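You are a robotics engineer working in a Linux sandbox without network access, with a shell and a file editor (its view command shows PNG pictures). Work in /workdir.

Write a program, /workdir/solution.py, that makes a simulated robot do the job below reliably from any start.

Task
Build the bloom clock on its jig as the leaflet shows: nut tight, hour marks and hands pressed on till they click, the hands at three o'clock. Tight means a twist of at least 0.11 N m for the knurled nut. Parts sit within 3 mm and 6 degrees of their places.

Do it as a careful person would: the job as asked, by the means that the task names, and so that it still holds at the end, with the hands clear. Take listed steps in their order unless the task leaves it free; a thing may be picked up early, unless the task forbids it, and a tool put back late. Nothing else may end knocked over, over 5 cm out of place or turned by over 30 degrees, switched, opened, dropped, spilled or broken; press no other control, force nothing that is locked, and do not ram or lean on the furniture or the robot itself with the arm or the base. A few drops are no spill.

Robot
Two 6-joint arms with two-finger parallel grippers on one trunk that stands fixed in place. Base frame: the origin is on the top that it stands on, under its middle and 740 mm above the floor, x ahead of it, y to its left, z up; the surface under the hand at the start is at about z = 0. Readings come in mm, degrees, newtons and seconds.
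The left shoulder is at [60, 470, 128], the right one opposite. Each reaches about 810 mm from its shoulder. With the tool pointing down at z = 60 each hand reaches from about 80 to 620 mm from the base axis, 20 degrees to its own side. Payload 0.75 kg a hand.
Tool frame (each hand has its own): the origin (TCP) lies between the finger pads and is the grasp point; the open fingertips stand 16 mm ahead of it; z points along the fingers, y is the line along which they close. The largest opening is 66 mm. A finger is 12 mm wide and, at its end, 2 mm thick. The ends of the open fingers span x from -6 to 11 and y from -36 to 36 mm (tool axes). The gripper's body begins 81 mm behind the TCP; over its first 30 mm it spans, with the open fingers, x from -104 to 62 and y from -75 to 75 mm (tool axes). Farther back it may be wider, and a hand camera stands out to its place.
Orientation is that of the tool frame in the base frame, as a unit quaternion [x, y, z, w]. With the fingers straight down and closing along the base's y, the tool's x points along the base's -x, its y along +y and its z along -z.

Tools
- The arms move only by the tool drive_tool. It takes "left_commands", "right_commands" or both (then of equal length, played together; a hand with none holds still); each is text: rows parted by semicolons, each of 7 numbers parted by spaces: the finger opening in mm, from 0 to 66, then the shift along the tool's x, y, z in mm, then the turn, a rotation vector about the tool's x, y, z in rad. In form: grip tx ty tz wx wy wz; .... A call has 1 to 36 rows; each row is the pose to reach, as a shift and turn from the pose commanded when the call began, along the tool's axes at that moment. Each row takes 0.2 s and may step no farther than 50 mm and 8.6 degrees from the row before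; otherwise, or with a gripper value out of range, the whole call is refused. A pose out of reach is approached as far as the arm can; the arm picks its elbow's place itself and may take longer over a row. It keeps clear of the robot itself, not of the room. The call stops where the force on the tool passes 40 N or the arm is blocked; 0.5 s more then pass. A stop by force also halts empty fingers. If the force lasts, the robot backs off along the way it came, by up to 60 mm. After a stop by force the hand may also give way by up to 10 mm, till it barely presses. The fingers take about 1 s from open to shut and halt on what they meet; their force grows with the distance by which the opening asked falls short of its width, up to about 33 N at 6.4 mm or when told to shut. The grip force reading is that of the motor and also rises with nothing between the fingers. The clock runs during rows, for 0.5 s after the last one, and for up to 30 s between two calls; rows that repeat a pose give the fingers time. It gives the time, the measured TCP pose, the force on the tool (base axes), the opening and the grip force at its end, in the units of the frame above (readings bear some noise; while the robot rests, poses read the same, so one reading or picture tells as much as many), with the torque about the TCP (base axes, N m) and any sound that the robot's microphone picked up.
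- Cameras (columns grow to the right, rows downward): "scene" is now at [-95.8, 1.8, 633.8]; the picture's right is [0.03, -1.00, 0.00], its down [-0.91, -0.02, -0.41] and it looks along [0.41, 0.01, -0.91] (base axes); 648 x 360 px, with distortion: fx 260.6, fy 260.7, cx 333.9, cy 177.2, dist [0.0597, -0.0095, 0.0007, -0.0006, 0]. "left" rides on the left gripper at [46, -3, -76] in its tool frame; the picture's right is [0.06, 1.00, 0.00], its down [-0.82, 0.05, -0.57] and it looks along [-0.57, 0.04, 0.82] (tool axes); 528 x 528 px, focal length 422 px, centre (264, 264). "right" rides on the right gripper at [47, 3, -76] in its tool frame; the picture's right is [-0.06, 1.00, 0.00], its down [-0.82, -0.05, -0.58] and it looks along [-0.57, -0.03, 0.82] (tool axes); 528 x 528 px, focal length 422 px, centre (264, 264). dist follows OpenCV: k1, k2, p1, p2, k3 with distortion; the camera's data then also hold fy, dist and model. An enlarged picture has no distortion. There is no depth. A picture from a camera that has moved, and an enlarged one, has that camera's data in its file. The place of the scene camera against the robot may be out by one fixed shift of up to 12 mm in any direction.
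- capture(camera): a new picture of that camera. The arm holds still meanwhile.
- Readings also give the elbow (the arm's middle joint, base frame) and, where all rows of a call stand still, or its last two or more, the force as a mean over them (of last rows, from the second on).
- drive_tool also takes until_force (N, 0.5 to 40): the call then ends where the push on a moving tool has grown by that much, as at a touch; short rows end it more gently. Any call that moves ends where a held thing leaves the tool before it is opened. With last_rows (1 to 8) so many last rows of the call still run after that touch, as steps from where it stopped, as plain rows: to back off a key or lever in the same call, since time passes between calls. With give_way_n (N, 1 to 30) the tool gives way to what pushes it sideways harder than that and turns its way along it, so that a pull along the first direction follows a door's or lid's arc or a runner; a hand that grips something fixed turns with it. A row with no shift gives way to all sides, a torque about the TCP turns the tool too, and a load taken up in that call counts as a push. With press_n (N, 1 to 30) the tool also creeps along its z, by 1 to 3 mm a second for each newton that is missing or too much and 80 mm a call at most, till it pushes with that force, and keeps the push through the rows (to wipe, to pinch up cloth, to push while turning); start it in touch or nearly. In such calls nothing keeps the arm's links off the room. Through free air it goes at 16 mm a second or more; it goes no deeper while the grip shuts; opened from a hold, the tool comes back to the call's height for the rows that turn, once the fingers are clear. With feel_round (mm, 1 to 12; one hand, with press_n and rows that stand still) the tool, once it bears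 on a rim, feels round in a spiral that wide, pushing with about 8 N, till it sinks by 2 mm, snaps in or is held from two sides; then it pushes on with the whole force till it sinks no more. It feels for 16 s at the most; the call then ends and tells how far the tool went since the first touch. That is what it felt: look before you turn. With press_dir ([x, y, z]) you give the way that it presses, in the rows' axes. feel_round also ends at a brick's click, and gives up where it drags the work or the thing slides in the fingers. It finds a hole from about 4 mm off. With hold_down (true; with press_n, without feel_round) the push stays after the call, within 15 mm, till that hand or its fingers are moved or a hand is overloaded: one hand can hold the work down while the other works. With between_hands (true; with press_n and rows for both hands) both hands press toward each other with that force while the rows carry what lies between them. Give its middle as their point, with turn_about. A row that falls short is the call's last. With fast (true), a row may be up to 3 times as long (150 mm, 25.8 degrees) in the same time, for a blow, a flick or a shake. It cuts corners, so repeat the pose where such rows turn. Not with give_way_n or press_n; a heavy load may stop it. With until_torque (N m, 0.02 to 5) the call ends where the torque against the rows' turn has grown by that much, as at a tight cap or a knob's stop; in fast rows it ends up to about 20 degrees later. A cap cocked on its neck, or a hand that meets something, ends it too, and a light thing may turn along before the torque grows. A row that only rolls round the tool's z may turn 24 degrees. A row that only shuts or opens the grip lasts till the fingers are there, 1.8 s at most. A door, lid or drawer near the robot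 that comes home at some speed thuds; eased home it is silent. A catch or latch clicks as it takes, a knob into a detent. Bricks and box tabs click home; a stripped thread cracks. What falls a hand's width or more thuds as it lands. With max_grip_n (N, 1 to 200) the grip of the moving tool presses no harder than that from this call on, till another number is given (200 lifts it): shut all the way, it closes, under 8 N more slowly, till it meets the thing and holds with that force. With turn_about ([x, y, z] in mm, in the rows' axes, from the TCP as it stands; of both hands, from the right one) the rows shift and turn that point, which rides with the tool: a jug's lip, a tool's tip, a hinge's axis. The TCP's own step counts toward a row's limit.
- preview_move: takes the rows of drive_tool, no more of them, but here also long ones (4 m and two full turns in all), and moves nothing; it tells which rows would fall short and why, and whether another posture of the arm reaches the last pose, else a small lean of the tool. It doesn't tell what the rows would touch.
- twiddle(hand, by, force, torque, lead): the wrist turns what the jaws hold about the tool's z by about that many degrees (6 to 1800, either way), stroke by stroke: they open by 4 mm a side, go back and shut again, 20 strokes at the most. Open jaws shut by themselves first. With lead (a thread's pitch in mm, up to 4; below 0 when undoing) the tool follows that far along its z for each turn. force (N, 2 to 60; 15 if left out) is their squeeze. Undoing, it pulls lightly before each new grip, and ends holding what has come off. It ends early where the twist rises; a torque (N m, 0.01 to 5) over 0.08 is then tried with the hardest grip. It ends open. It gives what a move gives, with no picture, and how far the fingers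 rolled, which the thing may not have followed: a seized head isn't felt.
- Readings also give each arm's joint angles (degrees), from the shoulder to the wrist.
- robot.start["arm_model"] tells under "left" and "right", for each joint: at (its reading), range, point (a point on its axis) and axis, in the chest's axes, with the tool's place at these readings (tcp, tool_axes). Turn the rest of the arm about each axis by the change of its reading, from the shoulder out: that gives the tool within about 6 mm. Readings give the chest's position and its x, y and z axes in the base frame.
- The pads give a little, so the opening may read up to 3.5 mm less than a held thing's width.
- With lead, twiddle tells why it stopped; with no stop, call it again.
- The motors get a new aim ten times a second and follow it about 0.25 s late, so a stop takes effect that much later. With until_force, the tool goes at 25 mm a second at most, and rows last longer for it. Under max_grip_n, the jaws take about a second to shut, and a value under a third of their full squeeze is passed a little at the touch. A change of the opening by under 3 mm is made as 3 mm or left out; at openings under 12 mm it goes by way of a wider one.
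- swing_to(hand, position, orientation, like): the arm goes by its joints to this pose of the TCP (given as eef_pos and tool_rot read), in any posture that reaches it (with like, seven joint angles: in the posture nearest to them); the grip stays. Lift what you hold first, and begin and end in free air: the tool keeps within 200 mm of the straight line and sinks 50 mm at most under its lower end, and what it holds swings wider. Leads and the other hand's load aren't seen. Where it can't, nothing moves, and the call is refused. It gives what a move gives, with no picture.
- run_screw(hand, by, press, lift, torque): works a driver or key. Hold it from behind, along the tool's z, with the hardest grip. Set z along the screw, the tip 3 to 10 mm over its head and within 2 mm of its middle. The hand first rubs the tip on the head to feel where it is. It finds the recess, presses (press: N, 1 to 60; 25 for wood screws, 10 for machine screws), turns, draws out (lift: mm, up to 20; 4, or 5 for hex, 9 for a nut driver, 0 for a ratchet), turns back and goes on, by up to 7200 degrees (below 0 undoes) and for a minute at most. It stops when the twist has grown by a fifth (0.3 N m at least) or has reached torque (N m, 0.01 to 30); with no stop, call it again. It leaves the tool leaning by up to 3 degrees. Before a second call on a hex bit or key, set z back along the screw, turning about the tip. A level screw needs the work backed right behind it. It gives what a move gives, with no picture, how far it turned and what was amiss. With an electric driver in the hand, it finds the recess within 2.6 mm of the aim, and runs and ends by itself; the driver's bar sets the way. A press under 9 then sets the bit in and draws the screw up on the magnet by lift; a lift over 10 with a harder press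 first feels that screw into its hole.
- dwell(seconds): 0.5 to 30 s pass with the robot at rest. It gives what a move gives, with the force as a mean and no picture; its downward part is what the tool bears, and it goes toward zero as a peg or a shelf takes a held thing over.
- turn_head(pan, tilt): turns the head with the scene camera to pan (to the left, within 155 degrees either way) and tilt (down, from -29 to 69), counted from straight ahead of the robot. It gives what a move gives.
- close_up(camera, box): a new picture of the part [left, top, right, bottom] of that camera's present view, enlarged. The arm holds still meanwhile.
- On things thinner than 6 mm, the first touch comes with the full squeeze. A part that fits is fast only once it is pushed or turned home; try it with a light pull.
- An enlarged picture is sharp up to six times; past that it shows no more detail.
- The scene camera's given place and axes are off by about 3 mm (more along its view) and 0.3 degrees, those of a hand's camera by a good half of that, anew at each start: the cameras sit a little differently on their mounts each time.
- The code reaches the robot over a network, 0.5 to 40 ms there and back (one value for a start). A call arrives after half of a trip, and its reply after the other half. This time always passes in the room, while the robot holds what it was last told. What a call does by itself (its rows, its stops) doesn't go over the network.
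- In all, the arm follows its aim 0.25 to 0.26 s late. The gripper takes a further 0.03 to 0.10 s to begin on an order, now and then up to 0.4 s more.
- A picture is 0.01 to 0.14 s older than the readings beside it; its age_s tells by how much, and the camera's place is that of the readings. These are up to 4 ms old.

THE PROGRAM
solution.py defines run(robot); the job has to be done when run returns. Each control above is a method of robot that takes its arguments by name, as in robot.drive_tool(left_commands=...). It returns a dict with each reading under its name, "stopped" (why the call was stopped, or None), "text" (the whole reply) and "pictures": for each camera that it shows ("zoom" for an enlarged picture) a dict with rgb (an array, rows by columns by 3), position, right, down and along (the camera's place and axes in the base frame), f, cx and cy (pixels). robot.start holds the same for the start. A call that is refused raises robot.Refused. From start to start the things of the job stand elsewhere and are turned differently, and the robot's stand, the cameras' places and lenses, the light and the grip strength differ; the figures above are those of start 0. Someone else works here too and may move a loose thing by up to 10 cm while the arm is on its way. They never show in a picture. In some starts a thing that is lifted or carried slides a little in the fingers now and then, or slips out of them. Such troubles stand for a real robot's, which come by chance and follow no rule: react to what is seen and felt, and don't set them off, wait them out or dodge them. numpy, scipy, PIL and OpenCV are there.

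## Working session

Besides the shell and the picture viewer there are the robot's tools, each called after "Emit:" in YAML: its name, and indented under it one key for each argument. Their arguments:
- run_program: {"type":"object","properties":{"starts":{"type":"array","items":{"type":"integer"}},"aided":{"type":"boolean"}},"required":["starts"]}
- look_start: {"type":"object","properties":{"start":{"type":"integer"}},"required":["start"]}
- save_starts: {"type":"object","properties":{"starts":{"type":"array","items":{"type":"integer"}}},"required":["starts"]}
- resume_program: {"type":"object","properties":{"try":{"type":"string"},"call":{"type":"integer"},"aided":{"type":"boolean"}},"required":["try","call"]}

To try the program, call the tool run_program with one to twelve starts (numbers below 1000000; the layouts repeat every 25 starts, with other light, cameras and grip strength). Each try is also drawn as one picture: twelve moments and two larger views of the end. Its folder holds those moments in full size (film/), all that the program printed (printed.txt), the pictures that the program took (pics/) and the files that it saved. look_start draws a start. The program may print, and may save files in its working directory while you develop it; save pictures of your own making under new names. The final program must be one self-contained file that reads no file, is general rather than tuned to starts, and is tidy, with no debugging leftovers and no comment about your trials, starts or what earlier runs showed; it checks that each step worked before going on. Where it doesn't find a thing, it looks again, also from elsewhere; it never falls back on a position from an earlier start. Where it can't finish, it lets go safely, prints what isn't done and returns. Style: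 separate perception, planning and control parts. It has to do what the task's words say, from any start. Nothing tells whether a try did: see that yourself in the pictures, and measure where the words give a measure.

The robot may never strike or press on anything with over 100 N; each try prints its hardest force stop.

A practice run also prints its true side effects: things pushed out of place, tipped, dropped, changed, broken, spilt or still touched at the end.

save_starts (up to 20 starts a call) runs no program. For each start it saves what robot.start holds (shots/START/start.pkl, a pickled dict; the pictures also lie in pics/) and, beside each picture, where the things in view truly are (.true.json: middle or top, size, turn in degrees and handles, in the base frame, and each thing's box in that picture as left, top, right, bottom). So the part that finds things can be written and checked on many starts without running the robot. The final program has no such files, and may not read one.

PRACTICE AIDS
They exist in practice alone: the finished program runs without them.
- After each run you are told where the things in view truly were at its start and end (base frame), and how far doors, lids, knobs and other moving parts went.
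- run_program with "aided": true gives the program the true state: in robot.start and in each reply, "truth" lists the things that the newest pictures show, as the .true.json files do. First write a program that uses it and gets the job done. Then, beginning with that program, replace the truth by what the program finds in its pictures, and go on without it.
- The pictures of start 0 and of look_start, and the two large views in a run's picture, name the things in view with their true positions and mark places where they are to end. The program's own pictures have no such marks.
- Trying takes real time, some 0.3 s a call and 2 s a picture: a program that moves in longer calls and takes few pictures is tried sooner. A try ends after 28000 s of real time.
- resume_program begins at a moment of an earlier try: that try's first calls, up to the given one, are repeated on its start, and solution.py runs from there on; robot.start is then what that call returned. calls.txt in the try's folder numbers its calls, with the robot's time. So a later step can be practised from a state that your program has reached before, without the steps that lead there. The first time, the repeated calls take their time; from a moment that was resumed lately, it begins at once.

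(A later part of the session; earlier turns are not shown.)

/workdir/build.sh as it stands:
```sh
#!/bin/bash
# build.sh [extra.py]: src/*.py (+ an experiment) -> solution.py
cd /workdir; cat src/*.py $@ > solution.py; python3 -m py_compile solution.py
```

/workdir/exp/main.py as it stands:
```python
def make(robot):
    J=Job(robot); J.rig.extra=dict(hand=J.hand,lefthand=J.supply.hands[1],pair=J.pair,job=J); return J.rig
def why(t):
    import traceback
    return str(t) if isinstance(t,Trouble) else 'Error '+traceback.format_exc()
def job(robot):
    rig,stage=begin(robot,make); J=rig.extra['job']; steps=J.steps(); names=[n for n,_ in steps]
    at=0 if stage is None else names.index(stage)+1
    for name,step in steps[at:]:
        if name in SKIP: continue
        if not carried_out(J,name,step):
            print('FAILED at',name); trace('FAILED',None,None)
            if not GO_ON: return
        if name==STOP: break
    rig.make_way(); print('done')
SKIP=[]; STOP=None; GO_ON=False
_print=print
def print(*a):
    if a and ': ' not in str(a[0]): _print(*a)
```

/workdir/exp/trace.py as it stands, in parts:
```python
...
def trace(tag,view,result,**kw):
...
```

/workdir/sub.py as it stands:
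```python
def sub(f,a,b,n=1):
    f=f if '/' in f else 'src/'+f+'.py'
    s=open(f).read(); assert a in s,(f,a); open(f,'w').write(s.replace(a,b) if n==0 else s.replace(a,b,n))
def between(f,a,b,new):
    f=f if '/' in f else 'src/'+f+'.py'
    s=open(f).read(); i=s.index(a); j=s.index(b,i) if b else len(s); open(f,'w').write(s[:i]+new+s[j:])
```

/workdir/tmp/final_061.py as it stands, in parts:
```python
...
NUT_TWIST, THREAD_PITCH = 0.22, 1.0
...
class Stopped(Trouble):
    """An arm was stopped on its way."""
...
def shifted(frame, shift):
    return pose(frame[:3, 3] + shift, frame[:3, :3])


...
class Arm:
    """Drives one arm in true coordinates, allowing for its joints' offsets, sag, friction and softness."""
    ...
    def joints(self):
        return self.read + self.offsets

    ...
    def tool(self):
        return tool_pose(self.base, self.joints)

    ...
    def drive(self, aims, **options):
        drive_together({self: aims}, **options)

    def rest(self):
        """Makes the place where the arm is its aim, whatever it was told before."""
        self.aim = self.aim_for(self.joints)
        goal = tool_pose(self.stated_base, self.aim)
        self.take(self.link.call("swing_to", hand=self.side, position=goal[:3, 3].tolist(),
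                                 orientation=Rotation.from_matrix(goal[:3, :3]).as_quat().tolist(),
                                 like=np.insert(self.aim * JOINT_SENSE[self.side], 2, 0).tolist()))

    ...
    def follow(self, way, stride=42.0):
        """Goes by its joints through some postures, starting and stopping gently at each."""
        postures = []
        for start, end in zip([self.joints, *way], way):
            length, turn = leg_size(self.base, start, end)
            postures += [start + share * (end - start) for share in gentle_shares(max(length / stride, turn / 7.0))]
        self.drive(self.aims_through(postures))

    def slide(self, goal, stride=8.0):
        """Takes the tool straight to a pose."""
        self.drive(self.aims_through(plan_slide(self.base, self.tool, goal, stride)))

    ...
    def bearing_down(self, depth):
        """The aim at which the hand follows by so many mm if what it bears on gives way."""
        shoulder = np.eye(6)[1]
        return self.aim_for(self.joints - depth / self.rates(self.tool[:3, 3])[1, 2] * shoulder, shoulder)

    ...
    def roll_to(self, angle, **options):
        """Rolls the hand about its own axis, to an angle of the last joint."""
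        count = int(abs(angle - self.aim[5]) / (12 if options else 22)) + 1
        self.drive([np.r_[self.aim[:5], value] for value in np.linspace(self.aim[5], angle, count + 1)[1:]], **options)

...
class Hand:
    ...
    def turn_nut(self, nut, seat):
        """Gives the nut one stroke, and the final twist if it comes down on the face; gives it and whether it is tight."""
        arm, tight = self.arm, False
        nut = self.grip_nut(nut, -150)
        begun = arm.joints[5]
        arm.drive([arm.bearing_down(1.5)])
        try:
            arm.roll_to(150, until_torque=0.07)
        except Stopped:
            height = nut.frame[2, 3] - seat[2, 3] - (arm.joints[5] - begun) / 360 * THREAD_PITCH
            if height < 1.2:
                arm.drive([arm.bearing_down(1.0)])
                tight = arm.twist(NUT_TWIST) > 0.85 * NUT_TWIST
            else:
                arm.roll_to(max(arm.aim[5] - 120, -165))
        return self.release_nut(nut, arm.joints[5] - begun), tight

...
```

Emit:
run_program:
  starts: [48,73,108,109,110,112,113,114,115,116,117,118]

```text
start 48: the program ran to its end; ended at 1316 s after 1099 calls; force stops 0; side effects: none; picture: runs/061_start48/film.png
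truly, at the start (base frame, mm): clock movement middle [162.0, -142.0, 25.0], turned 5.0 degrees; rubber washer middle [408.0, -421.0, 23.0], turned -95.0 degrees; painted clock face middle [307.0, 114.0, 48.0], turned -99.0 degrees; knurled nut middle [279.0, -262.0, 5.0], turned 157.0 degrees; large hour mark middle [444.0, -215.0, 7.0], turned 172.0 degrees; large hour mark middle [453.0, -314.0, 14.0], turned -95.0 degrees; large hour mark middle [450.0, -350.0, 14.0], turned -95.0 degrees; large hour mark middle [447.0, -386.0, 14.0], turned -95.0 degrees; small hour mark middle [411.0, -383.0, 14.0], turned -95.0 degrees; hour hand middle [138.0, -360.0, 4.0], turned -25.0 degrees; minute hand middle [184.0, -494.0, 4.0], turned -35.0 degrees; oak frame strip middle [358.0, 465.0, 11.0], turned 0.0 degrees; oak frame strip middle [362.0, 413.0, 11.0], turned -179.0 degrees; oak frame strip middle [358.0, 361.0, 11.0], turned -1.0 degrees; oak frame strip middle [362.0, 309.0, 11.0], turned 180.0 degrees; black mounting board middle [368.0, 640.0, 18.0], turned -90.0 degrees
truly, at the end (base frame, mm): painted clock face middle [359.0, -110.0, 62.0], turned -90.0 degrees; knurled nut middle [358.0, -111.0, 69.0], turned 134.0 degrees; large hour mark middle [359.0, -36.0, 67.0], turned -98.0 degrees; small hour mark middle [423.0, -74.0, 67.0], turned -153.0 degrees; small hour mark middle [295.0, -147.0, 67.0], turned -104.0 degrees; large hour mark middle [285.0, -110.0, 67.0], turned -50.0 degrees; small hour mark middle [322.0, -46.0, 67.0], turned 133.0 degrees; small hour mark middle [396.0, -175.0, 67.0], turned 56.0 degrees; large hour mark middle [359.0, -184.0, 67.0], turned -80.0 degrees; small hour mark middle [396.0, -46.0, 67.0], turned 69.0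 degrees; small hour mark middle [322.0, -174.0, 67.0], turned -96.0 degrees; large hour mark middle [433.0, -111.0, 67.0], turned -34.0 degrees; small hour mark middle [423.0, -148.0, 67.0], turned 5.0 degrees; small hour mark middle [295.0, -73.0, 67.0], turned -48.0 degrees; hour hand middle [358.0, -131.0, 79.0], turned -90.0 degrees; minute hand middle [388.0, -111.0, 87.0], turned -90.0 degrees
nut: an arm was stopped: stopped in row 6 (right hand): the held thing left the tool; the commanded pose is now the measured one
nut: an arm was stopped: stopped in row 7 (right hand): the held thing left the tool; the commanded pose is now the measured one
The clock is built.

start 73: the program ran to its end; ended at 1258 s after 998 calls; force stops 0; side effects: none; picture: runs/061_start73/film.png
truly, at the start (base frame, mm): clock movement middle [162.0, -142.0, 25.0], turned 5.0 degrees; rubber washer middle [408.0, -421.0, 23.0], turned -95.0 degrees; painted clock face middle [307.0, 114.0, 48.0], turned -99.0 degrees; knurled nut middle [279.0, -262.0, 5.0], turned 157.0 degrees; large hour mark middle [444.0, -214.0, 7.0], turned 172.0 degrees; small hour mark middle [409.0, -219.0, 7.0], turned -94.0 degrees; small hour mark middle [283.0, -214.0, 7.0], turned -117.0 degrees; large hour mark middle [453.0, -314.0, 14.0], turned -95.0 degrees; small hour mark middle [247.0, -335.0, 7.0], turned 100.0 degrees; small hour mark middle [154.0, -302.0, 7.0], turned 71.0 degrees; large hour mark middle [450.0, -350.0, 14.0], turned -95.0 degrees; small hour mark middle [230.0, -125.0, 7.0], turned 33.0 degrees; small hour mark middle [237.0, -245.0, 7.0], turned -93.0 degrees; large hour mark middle [447.0, -386.0, 14.0], turned -95.0 degrees; small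 hour mark middle [222.0, -206.0, 7.0], turned 17.0 degrees; small hour mark middle [411.0, -383.0, 14.0], turned -95.0 degrees
truly, at the end (base frame, mm): painted clock face middle [358.0, -110.0, 62.0], turned -90.0 degrees; knurled nut middle [358.0, -111.0, 69.0], turned 161.0 degrees; large hour mark middle [359.0, -36.0, 67.0], turned -98.0 degrees; small hour mark middle [396.0, -47.0, 67.0], turned -151.0 degrees; small hour mark middle [321.0, -174.0, 67.0], turned -118.0 degrees; large hour mark middle [358.0, -184.0, 67.0], turned -81.0 degrees; small hour mark middle [322.0, -46.0, 67.0], turned 133.0 degrees; small hour mark middle [395.0, -175.0, 67.0], turned 55.0 degrees; large hour mark middle [432.0, -111.0, 67.0], turned -52.0 degrees; small hour mark middle [422.0, -74.0, 67.0], turned 50.0 degrees; small hour mark middle [294.0, -147.0, 67.0], turned -81.0 degrees; large hour mark middle [284.0, -110.0, 67.0], turned -65.0 degrees; small hour mark middle [422.0, -148.0, 67.0], turned 6.0 degrees; small hour mark middle [294.0, -73.0, 67.0], turned -47.0 degrees; hour hand middle [358.0, -131.0, 79.0], turned -91.0 degrees; minute hand middle [387.0, -111.0, 87.0], turned -91.0 degrees
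The clock is built.

start 108: the program ran to its end; ended at 1236 s after 1062 calls; force stops 0; side effects: none; picture: runs/061_start108/film.png
truly, at the start (base frame, mm): clock movement middle [143.0, -185.0, 25.0], turned -144.0 degrees; rubber washer middle [353.0, -357.0, 23.0], turned -90.0 degrees; painted clock face middle [267.0, 205.0, 48.0], turned -125.0 degrees; knurled nut middle [152.0, -262.0, 5.0], turned 68.0 degrees; large hour mark middle [377.0, -161.0, 7.0], turned 170.0 degrees; small hour mark middle [130.0, -91.0, 7.0], turned 121.0 degrees; small hour mark middle [215.0, -178.0, 7.0], turned -140.0 degrees; large hour mark middle [389.0, -247.0, 14.0], turned -90.0 degrees; small hour mark middle [284.0, -307.0, 6.0], turned 89.0 degrees; small hour mark middle [258.0, -231.0, 7.0], turned -6.0 degrees; large hour mark middle [389.0, -283.0, 14.0], turned -90.0 degrees; small hour mark middle [200.0, -119.0, 7.0], turned 111.0 degrees; small hour mark middle [353.0, -247.0, 14.0], turned -90.0 degrees; large hour mark middle [389.0, -319.0, 14.0], turned -90.0 degrees; small hour mark middle [240.0, -270.0, 7.0], turned -121.0 degrees; small hour mark middle [353.0, -319.0, 14.0], turned -90.0 degrees
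truly, at the end (base frame, mm): painted clock face middle [309.0, -59.0, 62.0], turned -90.0 degrees; knurled nut middle [308.0, -59.0, 69.0], turned 61.0 degrees; large hour mark middle [309.0, 15.0, 67.0], turned 115.0 degrees; small hour mark middle [373.0, -22.0, 67.0], turned 135.0 degrees; small hour mark middle [373.0, -96.0, 67.0], turned -152.0 degrees; large hour mark middle [309.0, -133.0, 67.0], turned -75.0 degrees; small hour mark middle [346.0, 5.0, 67.0], turned -50.0 degrees; small hour mark middle [346.0, -123.0, 67.0], turned -8.0 degrees; large hour mark middle [383.0, -59.0, 67.0], turned -61.0 degrees; small hour mark middle [272.0, 5.0, 67.0], turned 153.0 degrees; small hour mark middle [272.0, -123.0, 67.0], turned -61.0 degrees; large hour mark middle [235.0, -59.0, 67.0], turned -61.0 degrees; small hour mark middle [245.0, -22.0, 67.0], turned -95.0 degrees; small hour mark middle [245.0, -96.0, 67.0], turned -61.0 degrees; hour hand middle [308.0, -79.0, 79.0], turned -91.0 degrees; minute hand middle [338.0, -60.0, 87.0], turned -91.0 degrees
washer: an arm was stopped: stopped in row 16 (right hand): the held thing left the tool; the commanded pose is now the measured one
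washer: the washer does not go into its place
The clock is built.

start 109: the program ran to its end; ended at 1193 s after 1003 calls; force stops 1, the hardest at 40 N; side effects: none; picture: runs/061_start109/film.png
truly, at the start (base frame, mm): clock movement middle [134.0, -60.0, 25.0], turned 35.0 degrees; rubber washer middle [353.0, -357.0, 23.0], turned -90.0 degrees; painted clock face middle [315.0, 171.0, 48.0], turned -77.0 degrees; knurled nut middle [135.0, -235.0, 5.0], turned -95.0 degrees; large hour mark middle [258.0, -182.0, 7.0], turned -128.0 degrees; small hour mark middle [152.0, -139.0, 7.0], turned 19.0 degrees; large hour mark middle [515.0, -250.0, 7.0], turned 154.0 degrees; large hour mark middle [465.0, -245.0, 7.0], turned -47.0 degrees; large hour mark middle [448.0, -317.0, 7.0], turned -161.0 degrees; hour hand middle [213.0, -356.0, 4.0], turned -68.0 degrees; minute hand middle [298.0, -427.0, 4.0], turned 151.0 degrees; oak frame strip middle [312.0, 463.0, 11.0], turned -179.0 degrees; oak frame strip middle [308.0, 515.0, 11.0], turned 0.0 degrees; oak frame strip middle [308.0, 411.0, 11.0], turned -1.0 degrees; oak frame strip middle [312.0, 359.0, 11.0], turned 180.0 degrees; pin holder middle [353.0, -283.0, 13.0], turned -90.0 degrees
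truly, at the end (base frame, mm): painted clock face middle [307.0, -61.0, 62.0], turned -91.0 degrees; knurled nut middle [308.0, -60.0, 69.0], turned -109.0 degrees; large hour mark middle [309.0, 13.0, 67.0], turned -174.0 degrees; small hour mark middle [272.0, 4.0, 67.0], turned 65.0 degrees; small hour mark middle [346.0, 3.0, 67.0], turned -56.0 degrees; large hour mark middle [381.0, -62.0, 67.0], turned 119.0 degrees; small hour mark middle [244.0, -22.0, 67.0], turned -46.0 degrees; small hour mark middle [343.0, -125.0, 67.0], turned -76.0 degrees; large hour mark middle [233.0, -59.0, 67.0], turned 12.0 degrees; small hour mark middle [371.0, -99.0, 67.0], turned -70.0 degrees; small hour mark middle [372.0, -25.0, 67.0], turned 155.0 degrees; large hour mark middle [306.0, -135.0, 67.0], turned -115.0 degrees; small hour mark middle [269.0, -124.0, 67.0], turned -61.0 degrees; small hour mark middle [242.0, -96.0, 67.0], turned -61.0 degrees; hour hand middle [308.0, -80.0, 79.0], turned -90.0 degrees; minute hand middle [337.0, -61.0, 87.0], turned -91.0 degrees
The clock is built.

start 110: the program ran to its end; ended at 1194 s after 993 calls; force stops 0; side effects: none; picture: runs/061_start110/film.png
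truly, at the start (base frame, mm): clock movement middle [178.0, -248.0, 25.0], turned -34.0 degrees; rubber washer middle [403.0, -407.0, 23.0], turned -90.0 degrees; painted clock face middle [298.0, 102.0, 48.0], turned -93.0 degrees; knurled nut middle [264.0, -261.0, 5.0], turned -115.0 degrees; large hour mark middle [514.0, -82.0, 7.0], turned -7.0 degrees; small hour mark middle [312.0, -260.0, 7.0], turned 135.0 degrees; small hour mark middle [367.0, -297.0, 14.0], turned -90.0 degrees; large hour mark middle [524.0, -205.0, 7.0], turned -98.0 degrees; small hour mark middle [367.0, -333.0, 14.0], turned -90.0 degrees; small hour mark middle [367.0, -369.0, 14.0], turned -90.0 degrees; large hour mark middle [530.0, -284.0, 7.0], turned -140.0 degrees; large hour mark middle [439.0, -369.0, 14.0], turned -90.0 degrees; small hour mark middle [403.0, -333.0, 14.0], turned -90.0 degrees; small hour mark middle [300.0, -215.0, 7.0], turned 19.0 degrees; hour hand middle [235.0, -350.0, 4.0], turned 81.0 degrees; minute hand middle [244.0, -422.0, 4.0], turned 120.0 degrees
truly, at the end (base frame, mm): painted clock face middle [358.0, -110.0, 62.0], turned -89.0 degrees; knurled nut middle [358.0, -110.0, 69.0], turned -109.0 degrees; large hour mark middle [357.0, -36.0, 67.0], turned 8.0 degrees; small hour mark middle [320.0, -46.0, 67.0], turned 151.0 degrees; small hour mark middle [423.0, -146.0, 67.0], turned -90.0 degrees; large hour mark middle [284.0, -111.0, 67.0], turned -67.0 degrees; small hour mark middle [396.0, -174.0, 67.0], turned -75.0 degrees; small hour mark middle [294.0, -148.0, 67.0], turned -44.0 degrees; large hour mark middle [432.0, -109.0, 67.0], turned -109.0 degrees; small hour mark middle [394.0, -45.0, 67.0], turned 97.0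 degrees; small hour mark middle [422.0, -72.0, 67.0], turned 132.0 degrees; large hour mark middle [359.0, -184.0, 67.0], turned -59.0 degrees; small hour mark middle [322.0, -175.0, 67.0], turned -61.0 degrees; small hour mark middle [293.0, -74.0, 67.0], turned 21.0 degrees; hour hand middle [358.0, -130.0, 79.0], turned -90.0 degrees; minute hand middle [387.0, -110.0, 87.0], turned -90.0 degrees
The clock is built.

start 112: the program ran to its end; ended at 1234 s after 1034 calls; force stops 0; side effects: none; picture: runs/061_start112/film.png
truly, at the start (base frame, mm): clock movement middle [103.0, -259.0, 25.0], turned 46.0 degrees; rubber washer middle [399.0, -366.0, 23.0], turned -91.0 degrees; painted clock face middle [342.0, 206.0, 48.0], turned -110.0 degrees; knurled nut middle [268.0, -253.0, 5.0], turned 82.0 degrees; large hour mark middle [454.0, -110.0, 7.0], turned 42.0 degrees; small hour mark middle [316.0, -203.0, 7.0], turned 13.0 degrees; small hour mark middle [365.0, -255.0, 14.0], turned -91.0 degrees; large hour mark middle [443.0, -166.0, 7.0], turned -73.0 degrees; small hour mark middle [364.0, -291.0, 14.0], turned -91.0 degrees; small hour mark middle [363.0, -327.0, 14.0], turned -91.0 degrees; large hour mark middle [506.0, -234.0, 7.0], turned 28.0 degrees; small hour mark middle [402.0, -220.0, 14.0], turned -91.0 degrees; small hour mark middle [401.0, -256.0, 14.0], turned -91.0 degrees; large hour mark middle [538.0, -318.0, 7.0], turned -58.0 degrees; small hour mark middle [484.0, -327.0, 7.0], turned -56.0 degrees; small hour mark middle [399.0, -328.0, 14.0], turned -91.0 degrees
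truly, at the end (base frame, mm): painted clock face middle [357.0, -61.0, 62.0], turned -89.0 degrees; knurled nut middle [358.0, -60.0, 69.0], turned 70.0 degrees; large hour mark middle [357.0, 13.0, 67.0], turned 26.0 degrees; small hour mark middle [394.0, 4.0, 67.0], turned -33.0 degrees; small hour mark middle [421.0, -23.0, 67.0], turned -121.0 degrees; large hour mark middle [431.0, -60.0, 67.0], turned -102.0 degrees; small hour mark middle [422.0, -97.0, 67.0], turned -32.0 degrees; small hour mark middle [293.0, -25.0, 67.0], turned -106.0 degrees; large hour mark middle [358.0, -135.0, 67.0], turned 57.0 degrees; small hour mark middle [395.0, -124.0, 67.0], turned -77.0 degrees; small hour mark middle [294.0, -99.0, 67.0], turned -62.0 degrees; large hour mark middle [283.0, -62.0, 67.0], turned -13.0 degrees; small hour mark middle [320.0, 3.0, 67.0], turned -12.0 degrees; small hour mark middle [321.0, -125.0, 67.0], turned -63.0 degrees; hour hand middle [357.0, -80.0, 79.0], turned -91.0 degrees; minute hand middle [387.0, -61.0, 87.0], turned -91.0 degrees
large mark 2: the large mark is no longer where it was
The clock is built.

start 113: the program ran to its end; ended at 1211 s after 1050 calls; force stops 0; side effects: none; picture: runs/061_start113/film.png
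truly, at the start (base frame, mm): clock movement middle [135.0, -83.0, 25.0], turned -109.0 degrees; rubber washer middle [377.0, -395.0, 23.0], turned -101.0 degrees; painted clock face middle [371.0, 111.0, 48.0], turned -67.0 degrees; knurled nut middle [260.0, -186.0, 5.0], turned -86.0 degrees; large hour mark middle [398.0, -152.0, 8.0], turned -24.0 degrees; small hour mark middle [370.0, -245.0, 14.0], turned -101.0 degrees; small hour mark middle [363.0, -280.0, 14.0], turned -101.0 degrees; large hour mark middle [518.0, -133.0, 7.0], turned 21.0 degrees; small hour mark middle [356.0, -315.0, 14.0], turned -101.0 degrees; small hour mark middle [349.0, -351.0, 14.0], turned -101.0 degrees; large hour mark middle [532.0, -195.0, 7.0], turned -24.0 degrees; small hour mark middle [438.0, -223.0, 6.0], turned 164.0 degrees; small hour mark middle [470.0, -109.0, 7.0], turned -12.0 degrees; large hour mark middle [420.0, -365.0, 14.0], turned -101.0 degrees; small hour mark middle [483.0, -193.0, 7.0], turned -177.0 degrees; small hour mark middle [384.0, -358.0, 14.0], turned -101.0 degrees
truly, at the end (base frame, mm): painted clock face middle [358.0, -60.0, 62.0], turned -90.0 degrees; knurled nut middle [359.0, -60.0, 69.0], turned -104.0 degrees; large hour mark middle [358.0, 14.0, 67.0], turned 95.0 degrees; small hour mark middle [396.0, -124.0, 67.0], turned -83.0 degrees; small hour mark middle [321.0, 4.0, 67.0], turned -25.0 degrees; large hour mark middle [432.0, -59.0, 67.0], turned 36.0 degrees; small hour mark middle [423.0, -96.0, 67.0], turned -128.0 degrees; small hour mark middle [422.0, -22.0, 67.0], turned -12.0 degrees; large hour mark middle [359.0, -134.0, 67.0], turned -8.0 degrees; small hour mark middle [395.0, 4.0, 67.0], turned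 146.0 degrees; small hour mark middle [322.0, -124.0, 67.0], turned 49.0 degrees; large hour mark middle [284.0, -61.0, 67.0], turned -57.0 degrees; small hour mark middle [294.0, -98.0, 67.0], turned -148.0 degrees; small hour mark middle [294.0, -24.0, 67.0], turned -58.0 degrees; hour hand middle [359.0, -80.0, 79.0], turned -90.0 degrees; minute hand middle [388.0, -60.0, 87.0], turned -90.0 degrees
movement: the movement is no longer where it was
The clock is built.

start 114: the program ran to its end; ended at 1184 s after 989 calls; force stops 0; side effects: none; picture: runs/061_start114/film.png
truly, at the start (base frame, mm): clock movement middle [159.0, -157.0, 25.0], turned -178.0 degrees; rubber washer middle [403.0, -357.0, 23.0], turned -90.0 degrees; painted clock face middle [314.0, 135.0, 48.0], turned -55.0 degrees; knurled nut middle [150.0, -249.0, 5.0], turned -77.0 degrees; large hour mark middle [478.0, -224.0, 7.0], turned -157.0 degrees; small hour mark middle [238.0, -217.0, 7.0], turned -54.0 degrees; large hour mark middle [439.0, -247.0, 14.0], turned -90.0 degrees; small hour mark middle [356.0, -428.0, 7.0], turned -11.0 degrees; large hour mark middle [439.0, -283.0, 14.0], turned -90.0 degrees; small hour mark middle [403.0, -247.0, 14.0], turned -90.0 degrees; large hour mark middle [524.0, -244.0, 7.0], turned -88.0 degrees; hour hand middle [205.0, -322.0, 4.0], turned 102.0 degrees; minute hand middle [250.0, -433.0, 4.0], turned -44.0 degrees; oak frame strip middle [362.0, 463.0, 11.0], turned -179.0 degrees; oak frame strip middle [358.0, 515.0, 11.0], turned 0.0 degrees; oak frame strip middle [358.0, 411.0, 11.0], turned -1.0 degrees
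truly, at the end (base frame, mm): painted clock face middle [358.0, -59.0, 62.0], turned -90.0 degrees; knurled nut middle [358.0, -60.0, 69.0], turned -106.0 degrees; large hour mark middle [432.0, -59.0, 67.0], turned -111.0 degrees; small hour mark middle [320.0, 5.0, 67.0], turned -114.0 degrees; small hour mark middle [422.0, -96.0, 67.0], turned -87.0 degrees; large hour mark middle [358.0, -133.0, 67.0], turned -75.0 degrees; small hour mark middle [293.0, -22.0, 67.0], turned -35.0 degrees; small hour mark middle [321.0, -123.0, 67.0], turned 32.0 degrees; large hour mark middle [284.0, -59.0, 67.0], turned -75.0 degrees; small hour mark middle [422.0, -22.0, 67.0], turned -31.0 degrees; small hour mark middle [294.0, -96.0, 67.0], turned -60.0 degrees; large hour mark middle [357.0, 15.0, 67.0], turned -27.0 degrees; small hour mark middle [394.0, 5.0, 67.0], turned -102.0 degrees; small hour mark middle [395.0, -123.0, 67.0], turned 80.0 degrees; hour hand middle [357.0, -80.0, 79.0], turned -90.0 degrees; minute hand middle [387.0, -60.0, 87.0], turned -91.0 degrees
The clock is built.

start 115: the program ran to its end; ended at 1130 s after 963 calls; force stops 0; side effects: none; picture: runs/061_start115/film.png
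truly, at the start (base frame, mm): clock movement middle [170.0, -348.0, 25.0], turned 155.0 degrees; rubber washer middle [353.0, -357.0, 23.0], turned -90.0 degrees; painted clock face middle [370.0, 182.0, 48.0], turned -119.0 degrees; knurled nut middle [223.0, -174.0, 5.0], turned -50.0 degrees; large hour mark middle [432.0, -138.0, 7.0], turned 24.0 degrees; small hour mark middle [285.0, -223.0, 6.0], turned 92.0 degrees; small hour mark middle [353.0, -247.0, 14.0], turned -19.0 degrees; large hour mark middle [389.0, -247.0, 14.0], turned -90.0 degrees; small hour mark middle [317.0, -283.0, 14.0], turned -90.0 degrees; small hour mark middle [317.0, -319.0, 14.0], turned -90.0 degrees; large hour mark middle [389.0, -283.0, 14.0], turned -90.0 degrees; small hour mark middle [353.0, -211.0, 14.0], turned -90.0 degrees; small hour mark middle [458.0, -182.0, 7.0], turned 152.0 degrees; large hour mark middle [367.0, -421.0, 7.0], turned -111.0 degrees; small hour mark middle [439.0, -241.0, 7.0], turned -35.0 degrees; small hour mark middle [444.0, -296.0, 7.0], turned 121.0 degrees
truly, at the end (base frame, mm): painted clock face middle [308.0, -61.0, 62.0], turned -90.0 degrees; knurled nut middle [307.0, -61.0, 69.0], turned -50.0 degrees; large hour mark middle [382.0, -61.0, 67.0], turned 10.0 degrees; small hour mark middle [344.0, 3.0, 67.0], turned 20.0 degrees; small hour mark middle [271.0, -125.0, 67.0], turned 11.0 degrees; large hour mark middle [234.0, -62.0, 67.0], turned -74.0 degrees; small hour mark middle [345.0, -125.0, 67.0], turned -75.0 degrees; small hour mark middle [243.0, -25.0, 67.0], turned -60.0 degrees; large hour mark middle [308.0, -135.0, 67.0], turned -75.0 degrees; small hour mark middle [244.0, -99.0, 67.0], turned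 -69.0 degrees; small hour mark middle [371.0, -24.0, 67.0], turned -147.0 degrees; large hour mark middle [307.0, 13.0, 67.0], turned -177.0 degrees; small hour mark middle [270.0, 3.0, 67.0], turned -4.0 degrees; small hour mark middle [372.0, -98.0, 67.0], turned 137.0 degrees; hour hand middle [308.0, -81.0, 79.0], turned -90.0 degrees; minute hand middle [337.0, -60.0, 87.0], turned -89.0 degrees
large mark 3: the large mark is no longer where it was
The clock is built.

start 116: the program ran to its end; ended at 1267 s after 1035 calls; force stops 1, the hardest at 40 N; side effects: none; picture: runs/061_start116/film.png
truly, at the start (base frame, mm): clock movement middle [470.0, -237.0, 25.0], turned -165.0 degrees; rubber washer middle [357.0, -359.0, 23.0], turned -91.0 degrees; painted clock face middle [278.0, 109.0, 48.0], turned -62.0 degrees; knurled nut middle [112.0, -159.0, 5.0], turned -77.0 degrees; large hour mark middle [402.0, -185.0, 8.0], turned 176.0 degrees; small hour mark middle [323.0, -248.0, 14.0], turned -91.0 degrees; large hour mark middle [395.0, -250.0, 14.0], turned -91.0 degrees; small hour mark middle [221.0, -149.0, 7.0], turned -107.0 degrees; small hour mark middle [214.0, -209.0, 7.0], turned 90.0 degrees; large hour mark middle [394.0, -286.0, 14.0], turned -91.0 degrees; small hour mark middle [360.0, -213.0, 14.0], turned -91.0 degrees; small hour mark middle [290.0, -276.0, 6.0], turned -91.0 degrees; large hour mark middle [394.0, -322.0, 14.0], turned -91.0 degrees; small hour mark middle [358.0, -285.0, 14.0], turned -91.0 degrees; small hour mark middle [264.0, -263.0, 7.0], turned -100.0 degrees; hour hand middle [151.0, -228.0, 4.0], turned -67.0 degrees
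truly, at the end (base frame, mm): painted clock face middle [308.0, -60.0, 62.0], turned -91.0 degrees; knurled nut middle [307.0, -61.0, 69.0], turned -105.0 degrees; large hour mark middle [309.0, 14.0, 67.0], turned 168.0 degrees; small hour mark middle [346.0, 3.0, 67.0], turned 110.0 degrees; small hour mark middle [244.0, -22.0, 67.0], turned -67.0 degrees; large hour mark middle [234.0, -59.0, 67.0], turned -64.0 degrees; small hour mark middle [272.0, 4.0, 67.0], turned -64.0 degrees; small hour mark middle [344.0, -125.0, 67.0], turned 88.0 degrees; large hour mark middle [382.0, -62.0, 67.0], turned -90.0 degrees; small hour mark middle [371.0, -99.0, 67.0], turned -80.0 degrees; small hour mark middle [372.0, -25.0, 67.0], turned 37.0 degrees; large hour mark middle [307.0, -134.0, 67.0], turned -78.0 degrees; small hour mark middle [270.0, -124.0, 67.0], turned -63.0 degrees; small hour mark middle [243.0, -96.0, 67.0], turned -61.0 degrees; hour hand middle [307.0, -81.0, 79.0], turned -91.0 degrees; minute hand middle [337.0, -61.0, 87.0], turned -92.0 degrees
The clock is built.

start 117: the program ran to its end; ended at 1207 s after 1003 calls; force stops 0; side effects: none; picture: runs/061_start117/film.png
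truly, at the start (base frame, mm): clock movement middle [431.0, 17.0, 25.0], turned 81.0 degrees; rubber washer middle [353.0, -357.0, 23.0], turned -90.0 degrees; painted clock face middle [210.0, 151.0, 48.0], turned -62.0 degrees; knurled nut middle [207.0, -170.0, 5.0], turned 68.0 degrees; large hour mark middle [482.0, -80.0, 7.0], turned -9.0 degrees; small hour mark middle [271.0, -239.0, 7.0], turned 78.0 degrees; large hour mark middle [389.0, -247.0, 14.0], turned -90.0 degrees; small hour mark middle [317.0, -319.0, 14.0], turned -90.0 degrees; large hour mark middle [472.0, -305.0, 7.0], turned -132.0 degrees; small hour mark middle [447.0, -237.0, 7.0], turned -121.0 degrees; large hour mark middle [474.0, -379.0, 7.0], turned -180.0 degrees; small hour mark middle [353.0, -283.0, 14.0], turned -90.0 degrees; small hour mark middle [441.0, -342.0, 7.0], turned 151.0 degrees; hour hand middle [114.0, -302.0, 4.0], turned -86.0 degrees; minute hand middle [228.0, -416.0, 4.0], turned -41.0 degrees; oak frame strip middle [312.0, 463.0, 11.0], turned -179.0 degrees
truly, at the end (base frame, mm): painted clock face middle [308.0, -61.0, 62.0], turned -91.0 degrees; knurled nut middle [307.0, -60.0, 69.0], turned 62.0 degrees; large hour mark middle [309.0, 13.0, 67.0], turned 5.0 degrees; small hour mark middle [271.0, 4.0, 67.0], turned -85.0 degrees; small hour mark middle [345.0, 3.0, 67.0], turned -140.0 degrees; large hour mark middle [307.0, -135.0, 67.0], turned -61.0 degrees; small hour mark middle [244.0, -23.0, 67.0], turned -161.0 degrees; small hour mark middle [270.0, -125.0, 67.0], turned -62.0 degrees; large hour mark middle [234.0, -60.0, 67.0], turned -103.0 degrees; small hour mark middle [372.0, -25.0, 67.0], turned -37.0 degrees; small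 hour mark middle [344.0, -125.0, 67.0], turned -107.0 degrees; large hour mark middle [382.0, -62.0, 67.0], turned -135.0 degrees; small hour mark middle [243.0, -97.0, 67.0], turned -61.0 degrees; small hour mark middle [371.0, -99.0, 67.0], turned 179.0 degrees; hour hand middle [307.0, -80.0, 79.0], turned -91.0 degrees; minute hand middle [337.0, -61.0, 87.0], turned -91.0 degrees
The clock is built.

start 118: the program ran to its end; ended at 1243 s after 1018 calls; force stops 0; side effects: none; picture: runs/061_start118/film.png
truly, at the start (base frame, mm): clock movement middle [232.0, -170.0, 25.0], turned 135.0 degrees; rubber washer middle [403.0, -357.0, 23.0], turned -90.0 degrees; painted clock face middle [272.0, 141.0, 48.0], turned -95.0 degrees; knurled nut middle [121.0, -159.0, 5.0], turned 19.0 degrees; large hour mark middle [460.0, -139.0, 7.0], turned -33.0 degrees; small hour mark middle [332.0, -161.0, 7.0], turned 131.0 degrees; small hour mark middle [315.0, -218.0, 7.0], turned 24.0 degrees; large hour mark middle [502.0, -227.0, 7.0], turned 27.0 degrees; small hour mark middle [228.0, -240.0, 7.0], turned 66.0 degrees; small hour mark middle [259.0, -330.0, 7.0], turned 94.0 degrees; large hour mark middle [439.0, -283.0, 14.0], turned -90.0 degrees; small hour mark middle [411.0, -168.0, 7.0], turned 22.0 degrees; large hour mark middle [573.0, -236.0, 7.0], turned -101.0 degrees; small hour mark middle [403.0, -283.0, 14.0], turned -90.0 degrees; small hour mark middle [403.0, -319.0, 14.0], turned -90.0 degrees; hour hand middle [190.0, -353.0, 4.0], turned 14.0 degrees
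truly, at the end (base frame, mm): painted clock face middle [358.0, -60.0, 62.0], turned -89.0 degrees; knurled nut middle [358.0, -61.0, 69.0], turned -14.0 degrees; large hour mark middle [432.0, -59.0, 67.0], turned -107.0 degrees; small hour mark middle [394.0, 5.0, 67.0], turned 101.0 degrees; small hour mark middle [320.0, 4.0, 67.0], turned 87.0 degrees; large hour mark middle [357.0, 14.0, 67.0], turned 27.0 degrees; small hour mark middle [423.0, -96.0, 67.0], turned 127.0 degrees; small hour mark middle [293.0, -24.0, 67.0], turned 138.0 degrees; large hour mark middle [284.0, -61.0, 67.0], turned -59.0 degrees; small hour mark middle [422.0, -22.0, 67.0], turned -23.0 degrees; small hour mark middle [294.0, -98.0, 67.0], turned 1.0 degrees; large hour mark middle [359.0, -134.0, 67.0], turned -9.0 degrees; small hour mark middle [396.0, -124.0, 67.0], turned -120.0 degrees; small hour mark middle [322.0, -124.0, 67.0], turned -61.0 degrees; hour hand middle [358.0, -81.0, 79.0], turned -90.0 degrees; minute hand middle [387.0, -60.0, 87.0], turned -90.0 degrees
washer: an arm was stopped: stopped in row 4 (right hand): the held thing left the tool; the commanded pose is now the measured one
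The clock is built.
```

```bash
cd /workdir; cmp solution.py tmp/final_061.py && echo same; ls runs/061_start109; for s in 109 116; do echo "== $s"; grep -n -i "stop\|force" runs/061_start$s/calls.txt | head; grep -n -B4 -A3 swing_to runs/061_start$s/calls.txt | cut -d: -f2- | sed 's/^[0-9]*-//' | awk '{printf "%s/%s/%s ", $1,$2,substr($4,1,5)} END{print ""}' | cut -c1-1800; done; python3 - <<'E'
import cv2,glob,numpy as np
print(sorted(glob.glob('/workdir/runs/061_start109/film/*')))
E
```

```text
same
calls.txt
film
film.png
pics
printed.txt
solution.py
== 109
1/0.8/swing 2/2.9/drive 3/2.9/close 4/2.9/close 5/3.7/swing 6/5.8/drive 7/5.8/close 8/5.9/close -// 273/322.0/drive 274/323.1/drive 275/323.8/drive 276/324.7/drive 277/325.4/swing 278/326.2/drive 279/326.9/drive 280/328.5/drive -// 348/467.7/close 349/468.8/drive 350/469.6/drive 351/472.2/drive 352/473.0/swing 353/473.7/drive 354/474.8/drive 355/475.9/drive -// 469/633.5/drive 470/634.6/drive 471/635.7/drive 472/636.9/drive 473/637.6/swing 474/638.7/drive 475/639.8/drive 476/641.0/drive -// 826/981.2/drive 827/982.4/drive 828/983.5/drive 829/984.6/drive 830/985.3/swing 831/986.4/drive 832/987.5/drive 833/989.7/drive 
== 116
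1/0.8/swing 2/2.9/drive 3/3.0/close 4/3.0/close 5/3.8/swing 6/5.5/drive 7/5.5/close 8/5.6/close -// 317/401.6/drive 318/402.8/drive 319/403.5/drive 320/404.8/drive 321/405.6/swing 322/406.5/drive 323/407.3/drive 324/408.4/drive -// 387/523.0/drive 388/524.6/drive 389/525.3/drive 390/528.0/drive 391/528.7/swing 392/529.5/drive 393/530.6/drive 394/531.8/drive -// 536/730.8/drive 537/731.9/drive 538/733.1/drive 539/734.2/drive 540/735.0/swing 541/736.1/drive 542/737.2/drive 543/739.4/drive -// 729/933.0/drive 730/934.1/drive 731/935.3/drive 732/936.4/drive 733/937.2/swing 734/938.3/drive 735/939.5/drive 736/941.4/drive -// 896/1106.2/drive 897/1107.3/drive 898/1108.5/drive 899/1109.6/drive 900/1110.4/swing 901/1111.5/drive 902/1112.7/drive 903/1114.6/drive 
['/workdir/runs/061_start109/film/00_0s.png', '/workdir/runs/061_start109/film/01_44s.png', '/workdir/runs/061_start109/film/02_111s.png', '/workdir/runs/061_start109/film/03_193s.png', '/workdir/runs/061_start109/film/04_266s.png', '/workdir/runs/061_start109/film/05_417s.png', '/workdir/runs/061_start109/film/06_497s.png', '/workdir/runs/061_start109/film/07_592s.png', '/workdir/runs/061_start109/film/08_687s.png', '/workdir/runs/061_start109/film/09_852s.png', '/workdir/runs/061_start109/film/10_1010s.png', '/workdir/runs/061_start109/film/11_1193s.png']
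```

```bash
cd /workdir; cat > solution.py <<'E'
def run(robot):
    s = robot.start
    print(s["stopped"], s["right_eef_pos"], s["right_wrist_force"], s["right_ft_torque"], s["right_opening"])
E
python3 - <<'E'
import cv2,glob,numpy as np
ims=[]
for s in (48,73,108,109,110,112,113,114,115,116,117,118):
    f=sorted(glob.glob(f'/workdir/runs/061_start{s}/pics/*_zoom.png'),key=lambda f:int(f.split('/')[-1].split('_')[0]))[-1]
    im=cv2.imread(f); im=cv2.resize(im,(330,330),interpolation=cv2.INTER_AREA); cv2.putText(im,str(s),(5,22),0,0.7,(0,0,255),2); ims.append(im)
cv2.imwrite('/workdir/tmp/a.png',np.vstack([np.hstack(ims[i:i+4]) for i in (0,4,8)]))
E
```

```text
(no output)
```

View /workdir/tmp/a.png

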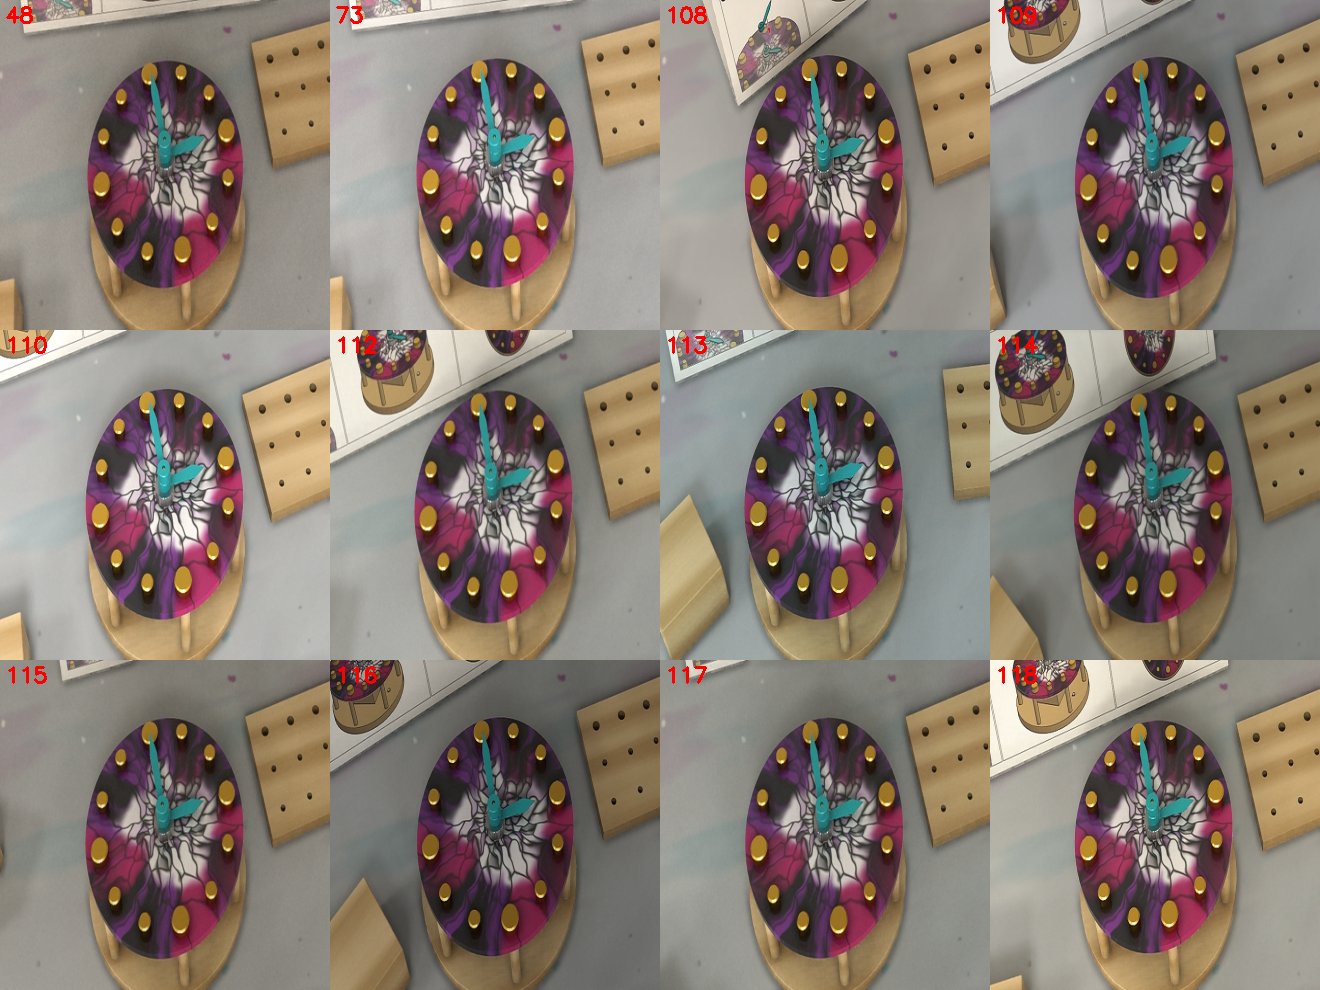

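Emit:
resume_program:
  try: "061_start109"
  call: 276

```text
start 109: the program ran to its end; ended at 325 s after 0 calls; force stops 1, the hardest at 40 N; side effects: ck face is still touched; ck nut is still touched; picture: runs/062_start109/film.png
truly, at the start (base frame, mm): clock movement middle [134.0, -60.0, 25.0], turned 35.0 degrees; rubber washer middle [353.0, -357.0, 23.0], turned -90.0 degrees; painted clock face middle [315.0, 171.0, 48.0], turned -77.0 degrees; knurled nut middle [135.0, -235.0, 5.0], turned -95.0 degrees; large hour mark middle [258.0, -182.0, 7.0], turned -128.0 degrees; small hour mark middle [152.0, -139.0, 7.0], turned 19.0 degrees; large hour mark middle [515.0, -250.0, 7.0], turned 154.0 degrees; large hour mark middle [465.0, -245.0, 7.0], turned -47.0 degrees; large hour mark middle [448.0, -317.0, 7.0], turned -161.0 degrees; hour hand middle [213.0, -356.0, 4.0], turned -68.0 degrees; minute hand middle [298.0, -427.0, 4.0], turned 151.0 degrees; oak frame strip middle [312.0, 463.0, 11.0], turned -179.0 degrees; oak frame strip middle [308.0, 515.0, 11.0], turned 0.0 degrees; oak frame strip middle [308.0, 411.0, 11.0], turned -1.0 degrees; oak frame strip middle [312.0, 359.0, 11.0], turned 180.0 degrees; pin holder middle [353.0, -283.0, 13.0], turned -90.0 degrees
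truly, at the end (base frame, mm): clock movement middle [308.0, -61.0, 73.0], turned 0.0 degrees; painted clock face middle [308.0, -61.0, 69.0], turned -90.0 degrees; knurled nut middle [308.0, -61.0, 83.0], turned -109.0 degrees; large hour mark middle [258.0, -182.0, 7.0], turned -128.0 degrees; small hour mark middle [152.0, -139.0, 7.0], turned 19.0 degrees; large hour mark middle [465.0, -245.0, 7.0], turned -47.0 degrees; large hour mark middle [448.0, -317.0, 7.0], turned -161.0 degrees; hour hand middle [213.0, -356.0, 4.0], turned -68.0 degrees; minute hand middle [298.0, -427.0, 4.0], turned 151.0 degrees; face rest middle [315.0, 171.0, 23.0], turned -77.0 degrees; pin holder middle [353.0, -283.0, 13.0], turned -90.0 degrees; leaflet middle [568.0, 26.0, 133.0], turned -86.0 degrees; oak frame strip middle [312.0, 359.0, 11.0], turned 180.0 degrees; oak frame strip middle [308.0, 411.0, 11.0], turned -1.0 degrees; oak frame strip middle [312.0, 463.0, 11.0], turned -179.0 degrees; oak frame strip middle [308.0, 515.0, 11.0], turned 0.0 degrees
stopped in row 2 (right hand): the force on the tool passed its limit at 40 N (the readings are from after the stop); the commanded pose is now the measured one [315.0, -70.1, 89.7] [-2.7, -4.6, 1.3] [0.4, -0.05, -0.05] 20.3
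```

```bash
cd /workdir; grep -B4 -A3 "passed its limit" runs/043_start8/drive.txt | cut -c1-190; echo; grep -c "passed its limit" runs/04[3-9]*/drive.txt runs/05*/drive.txt | grep -v ":0"; echo; grep -h " met " runs/04[367]*/trace.txt runs/05[045]*/trace.txt | sed 's/.*h=//' | sort -n | tr '\n' ' '
```

```text
-0.66 -0.45 -0.41 -0.36 -0.28 -0.27 -0.24 -0.2 -0.19 -0.14 -0.14 -0.1 -0.08 -0.08 -0.07 -0.07 -0.06 -0.06 -0.04 -0.04 -0.02 0.0 0.03 0.03 0.05 0.07 0.07 0.08 0.1 0.1 0.16 0.18 0.2 0.23 0.24 0.24 0.25 0.25 0.26 0.28 0.29 0.36 0.37 0.38 4.66 5.37 
```

Emit:
resume_program:
  try: "061_start116"
  call: 320

```text
start 116: the program ran to its end; ended at 405 s after 0 calls; force stops 1, the hardest at 40 N; side effects: ck nut is still touched; picture: runs/063_start116/film.png
truly, at the start (base frame, mm): clock movement middle [470.0, -237.0, 25.0], turned -165.0 degrees; rubber washer middle [357.0, -359.0, 23.0], turned -91.0 degrees; painted clock face middle [278.0, 109.0, 48.0], turned -62.0 degrees; knurled nut middle [112.0, -159.0, 5.0], turned -77.0 degrees; large hour mark middle [402.0, -185.0, 8.0], turned 176.0 degrees; small hour mark middle [323.0, -248.0, 14.0], turned -91.0 degrees; large hour mark middle [395.0, -250.0, 14.0], turned -91.0 degrees; small hour mark middle [221.0, -149.0, 7.0], turned -107.0 degrees; small hour mark middle [214.0, -209.0, 7.0], turned 90.0 degrees; large hour mark middle [394.0, -286.0, 14.0], turned -91.0 degrees; small hour mark middle [360.0, -213.0, 14.0], turned -91.0 degrees; small hour mark middle [290.0, -276.0, 6.0], turned -91.0 degrees; large hour mark middle [394.0, -322.0, 14.0], turned -91.0 degrees; small hour mark middle [358.0, -285.0, 14.0], turned -91.0 degrees; small hour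 mark middle [264.0, -263.0, 7.0], turned -100.0 degrees; hour hand middle [151.0, -228.0, 4.0], turned -67.0 degrees
truly, at the end (base frame, mm): clock movement middle [309.0, -60.0, 69.0], turned -180.0 degrees; painted clock face middle [309.0, -60.0, 66.0], turned -70.0 degrees; knurled nut middle [309.0, -60.0, 76.0], turned 134.0 degrees; large hour mark middle [402.0, -185.0, 8.0], turned 176.0 degrees; large hour mark middle [395.0, -250.0, 14.0], turned -91.0 degrees; small hour mark middle [221.0, -149.0, 7.0], turned -107.0 degrees; large hour mark middle [394.0, -286.0, 14.0], turned -91.0 degrees; large hour mark middle [394.0, -322.0, 14.0], turned -91.0 degrees; hour hand middle [151.0, -228.0, 4.0], turned -67.0 degrees; minute hand middle [218.0, -395.0, 4.0], turned 41.0 degrees; face rest middle [278.0, 109.0, 23.0], turned -62.0 degrees; pin holder middle [358.0, -285.0, 13.0], turned -91.0 degrees; leaflet middle [569.0, 58.0, 133.0], turned -81.0 degrees; oak frame strip middle [312.0, 359.0, 11.0], turned 180.0 degrees; oak frame strip middle [308.0, 411.0, 11.0], turned -1.0 degrees; oak frame strip middle [312.0, 463.0, 11.0], turned -179.0 degrees
stopped in row 3 (right hand): the force on the tool passed its limit at 40 N (the readings are from after the stop); the commanded pose is now the measured one [305.6, -55.2, 85.5] [2.1, 2.4, -0.4] [-0.15, 0.14, -0.06] 20.6
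```

```bash
cd /workdir; cat > tmp/ed.py <<'E'
from sub import *
sub('q_hand','''        begun = arm.joints[5]
        arm.drive([arm.bearing_down(1.5)])
        try:
            arm.roll_to(150, until_torque=0.07)
        except Stopped:
            height = nut.frame[2, 3] - seat[2, 3] - (arm.joints[5] - begun) / 360 * THREAD_PITCH
''','''        place, (*stance, begun) = arm.tool[:3, 3], arm.joints
        arm.drive([arm.bearing_down(1.5)])
        try:
            arm.roll_to(150, until_torque=0.07)
        except Stopped:
            # A hand that gives way after a stop takes the clock along, which then has to be set back.
            if np.linalg.norm(arm.tool[:3, 3] - place) > 2.5:
                arm.follow([np.r_[stance, arm.joints[5]]], 3)
                trace("set back", None, None, off=arm.tool[:3, 3] - place)
            height = nut.frame[2, 3] - seat[2, 3] - (arm.joints[5] - begun) / 360 * THREAD_PITCH
''')
E
PYTHONPATH=. python3 tmp/ed.py; cat > exp/lift.py <<'E'
STOP='tightening the nut'
_roll=Arm.roll_to; _n=[0]
def _rl(self,angle,**o):
    if o:
        _n[0]+=1
        if _n[0] in (2,5):
            _roll(self,self.aim[5]+20); self.slide(shifted(self.tool,np.array([0.5,-0.5,8.0 if _n[0]==2 else 10.0]))); self.rest()
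            trace('staged lift',None,None); raise Stopped('staged')
    _roll(self,angle,**o)
Arm.roll_to=_rl
E
./build.sh exp/trace.py exp/main.py exp/lift.py
```

```text
(no output)
```

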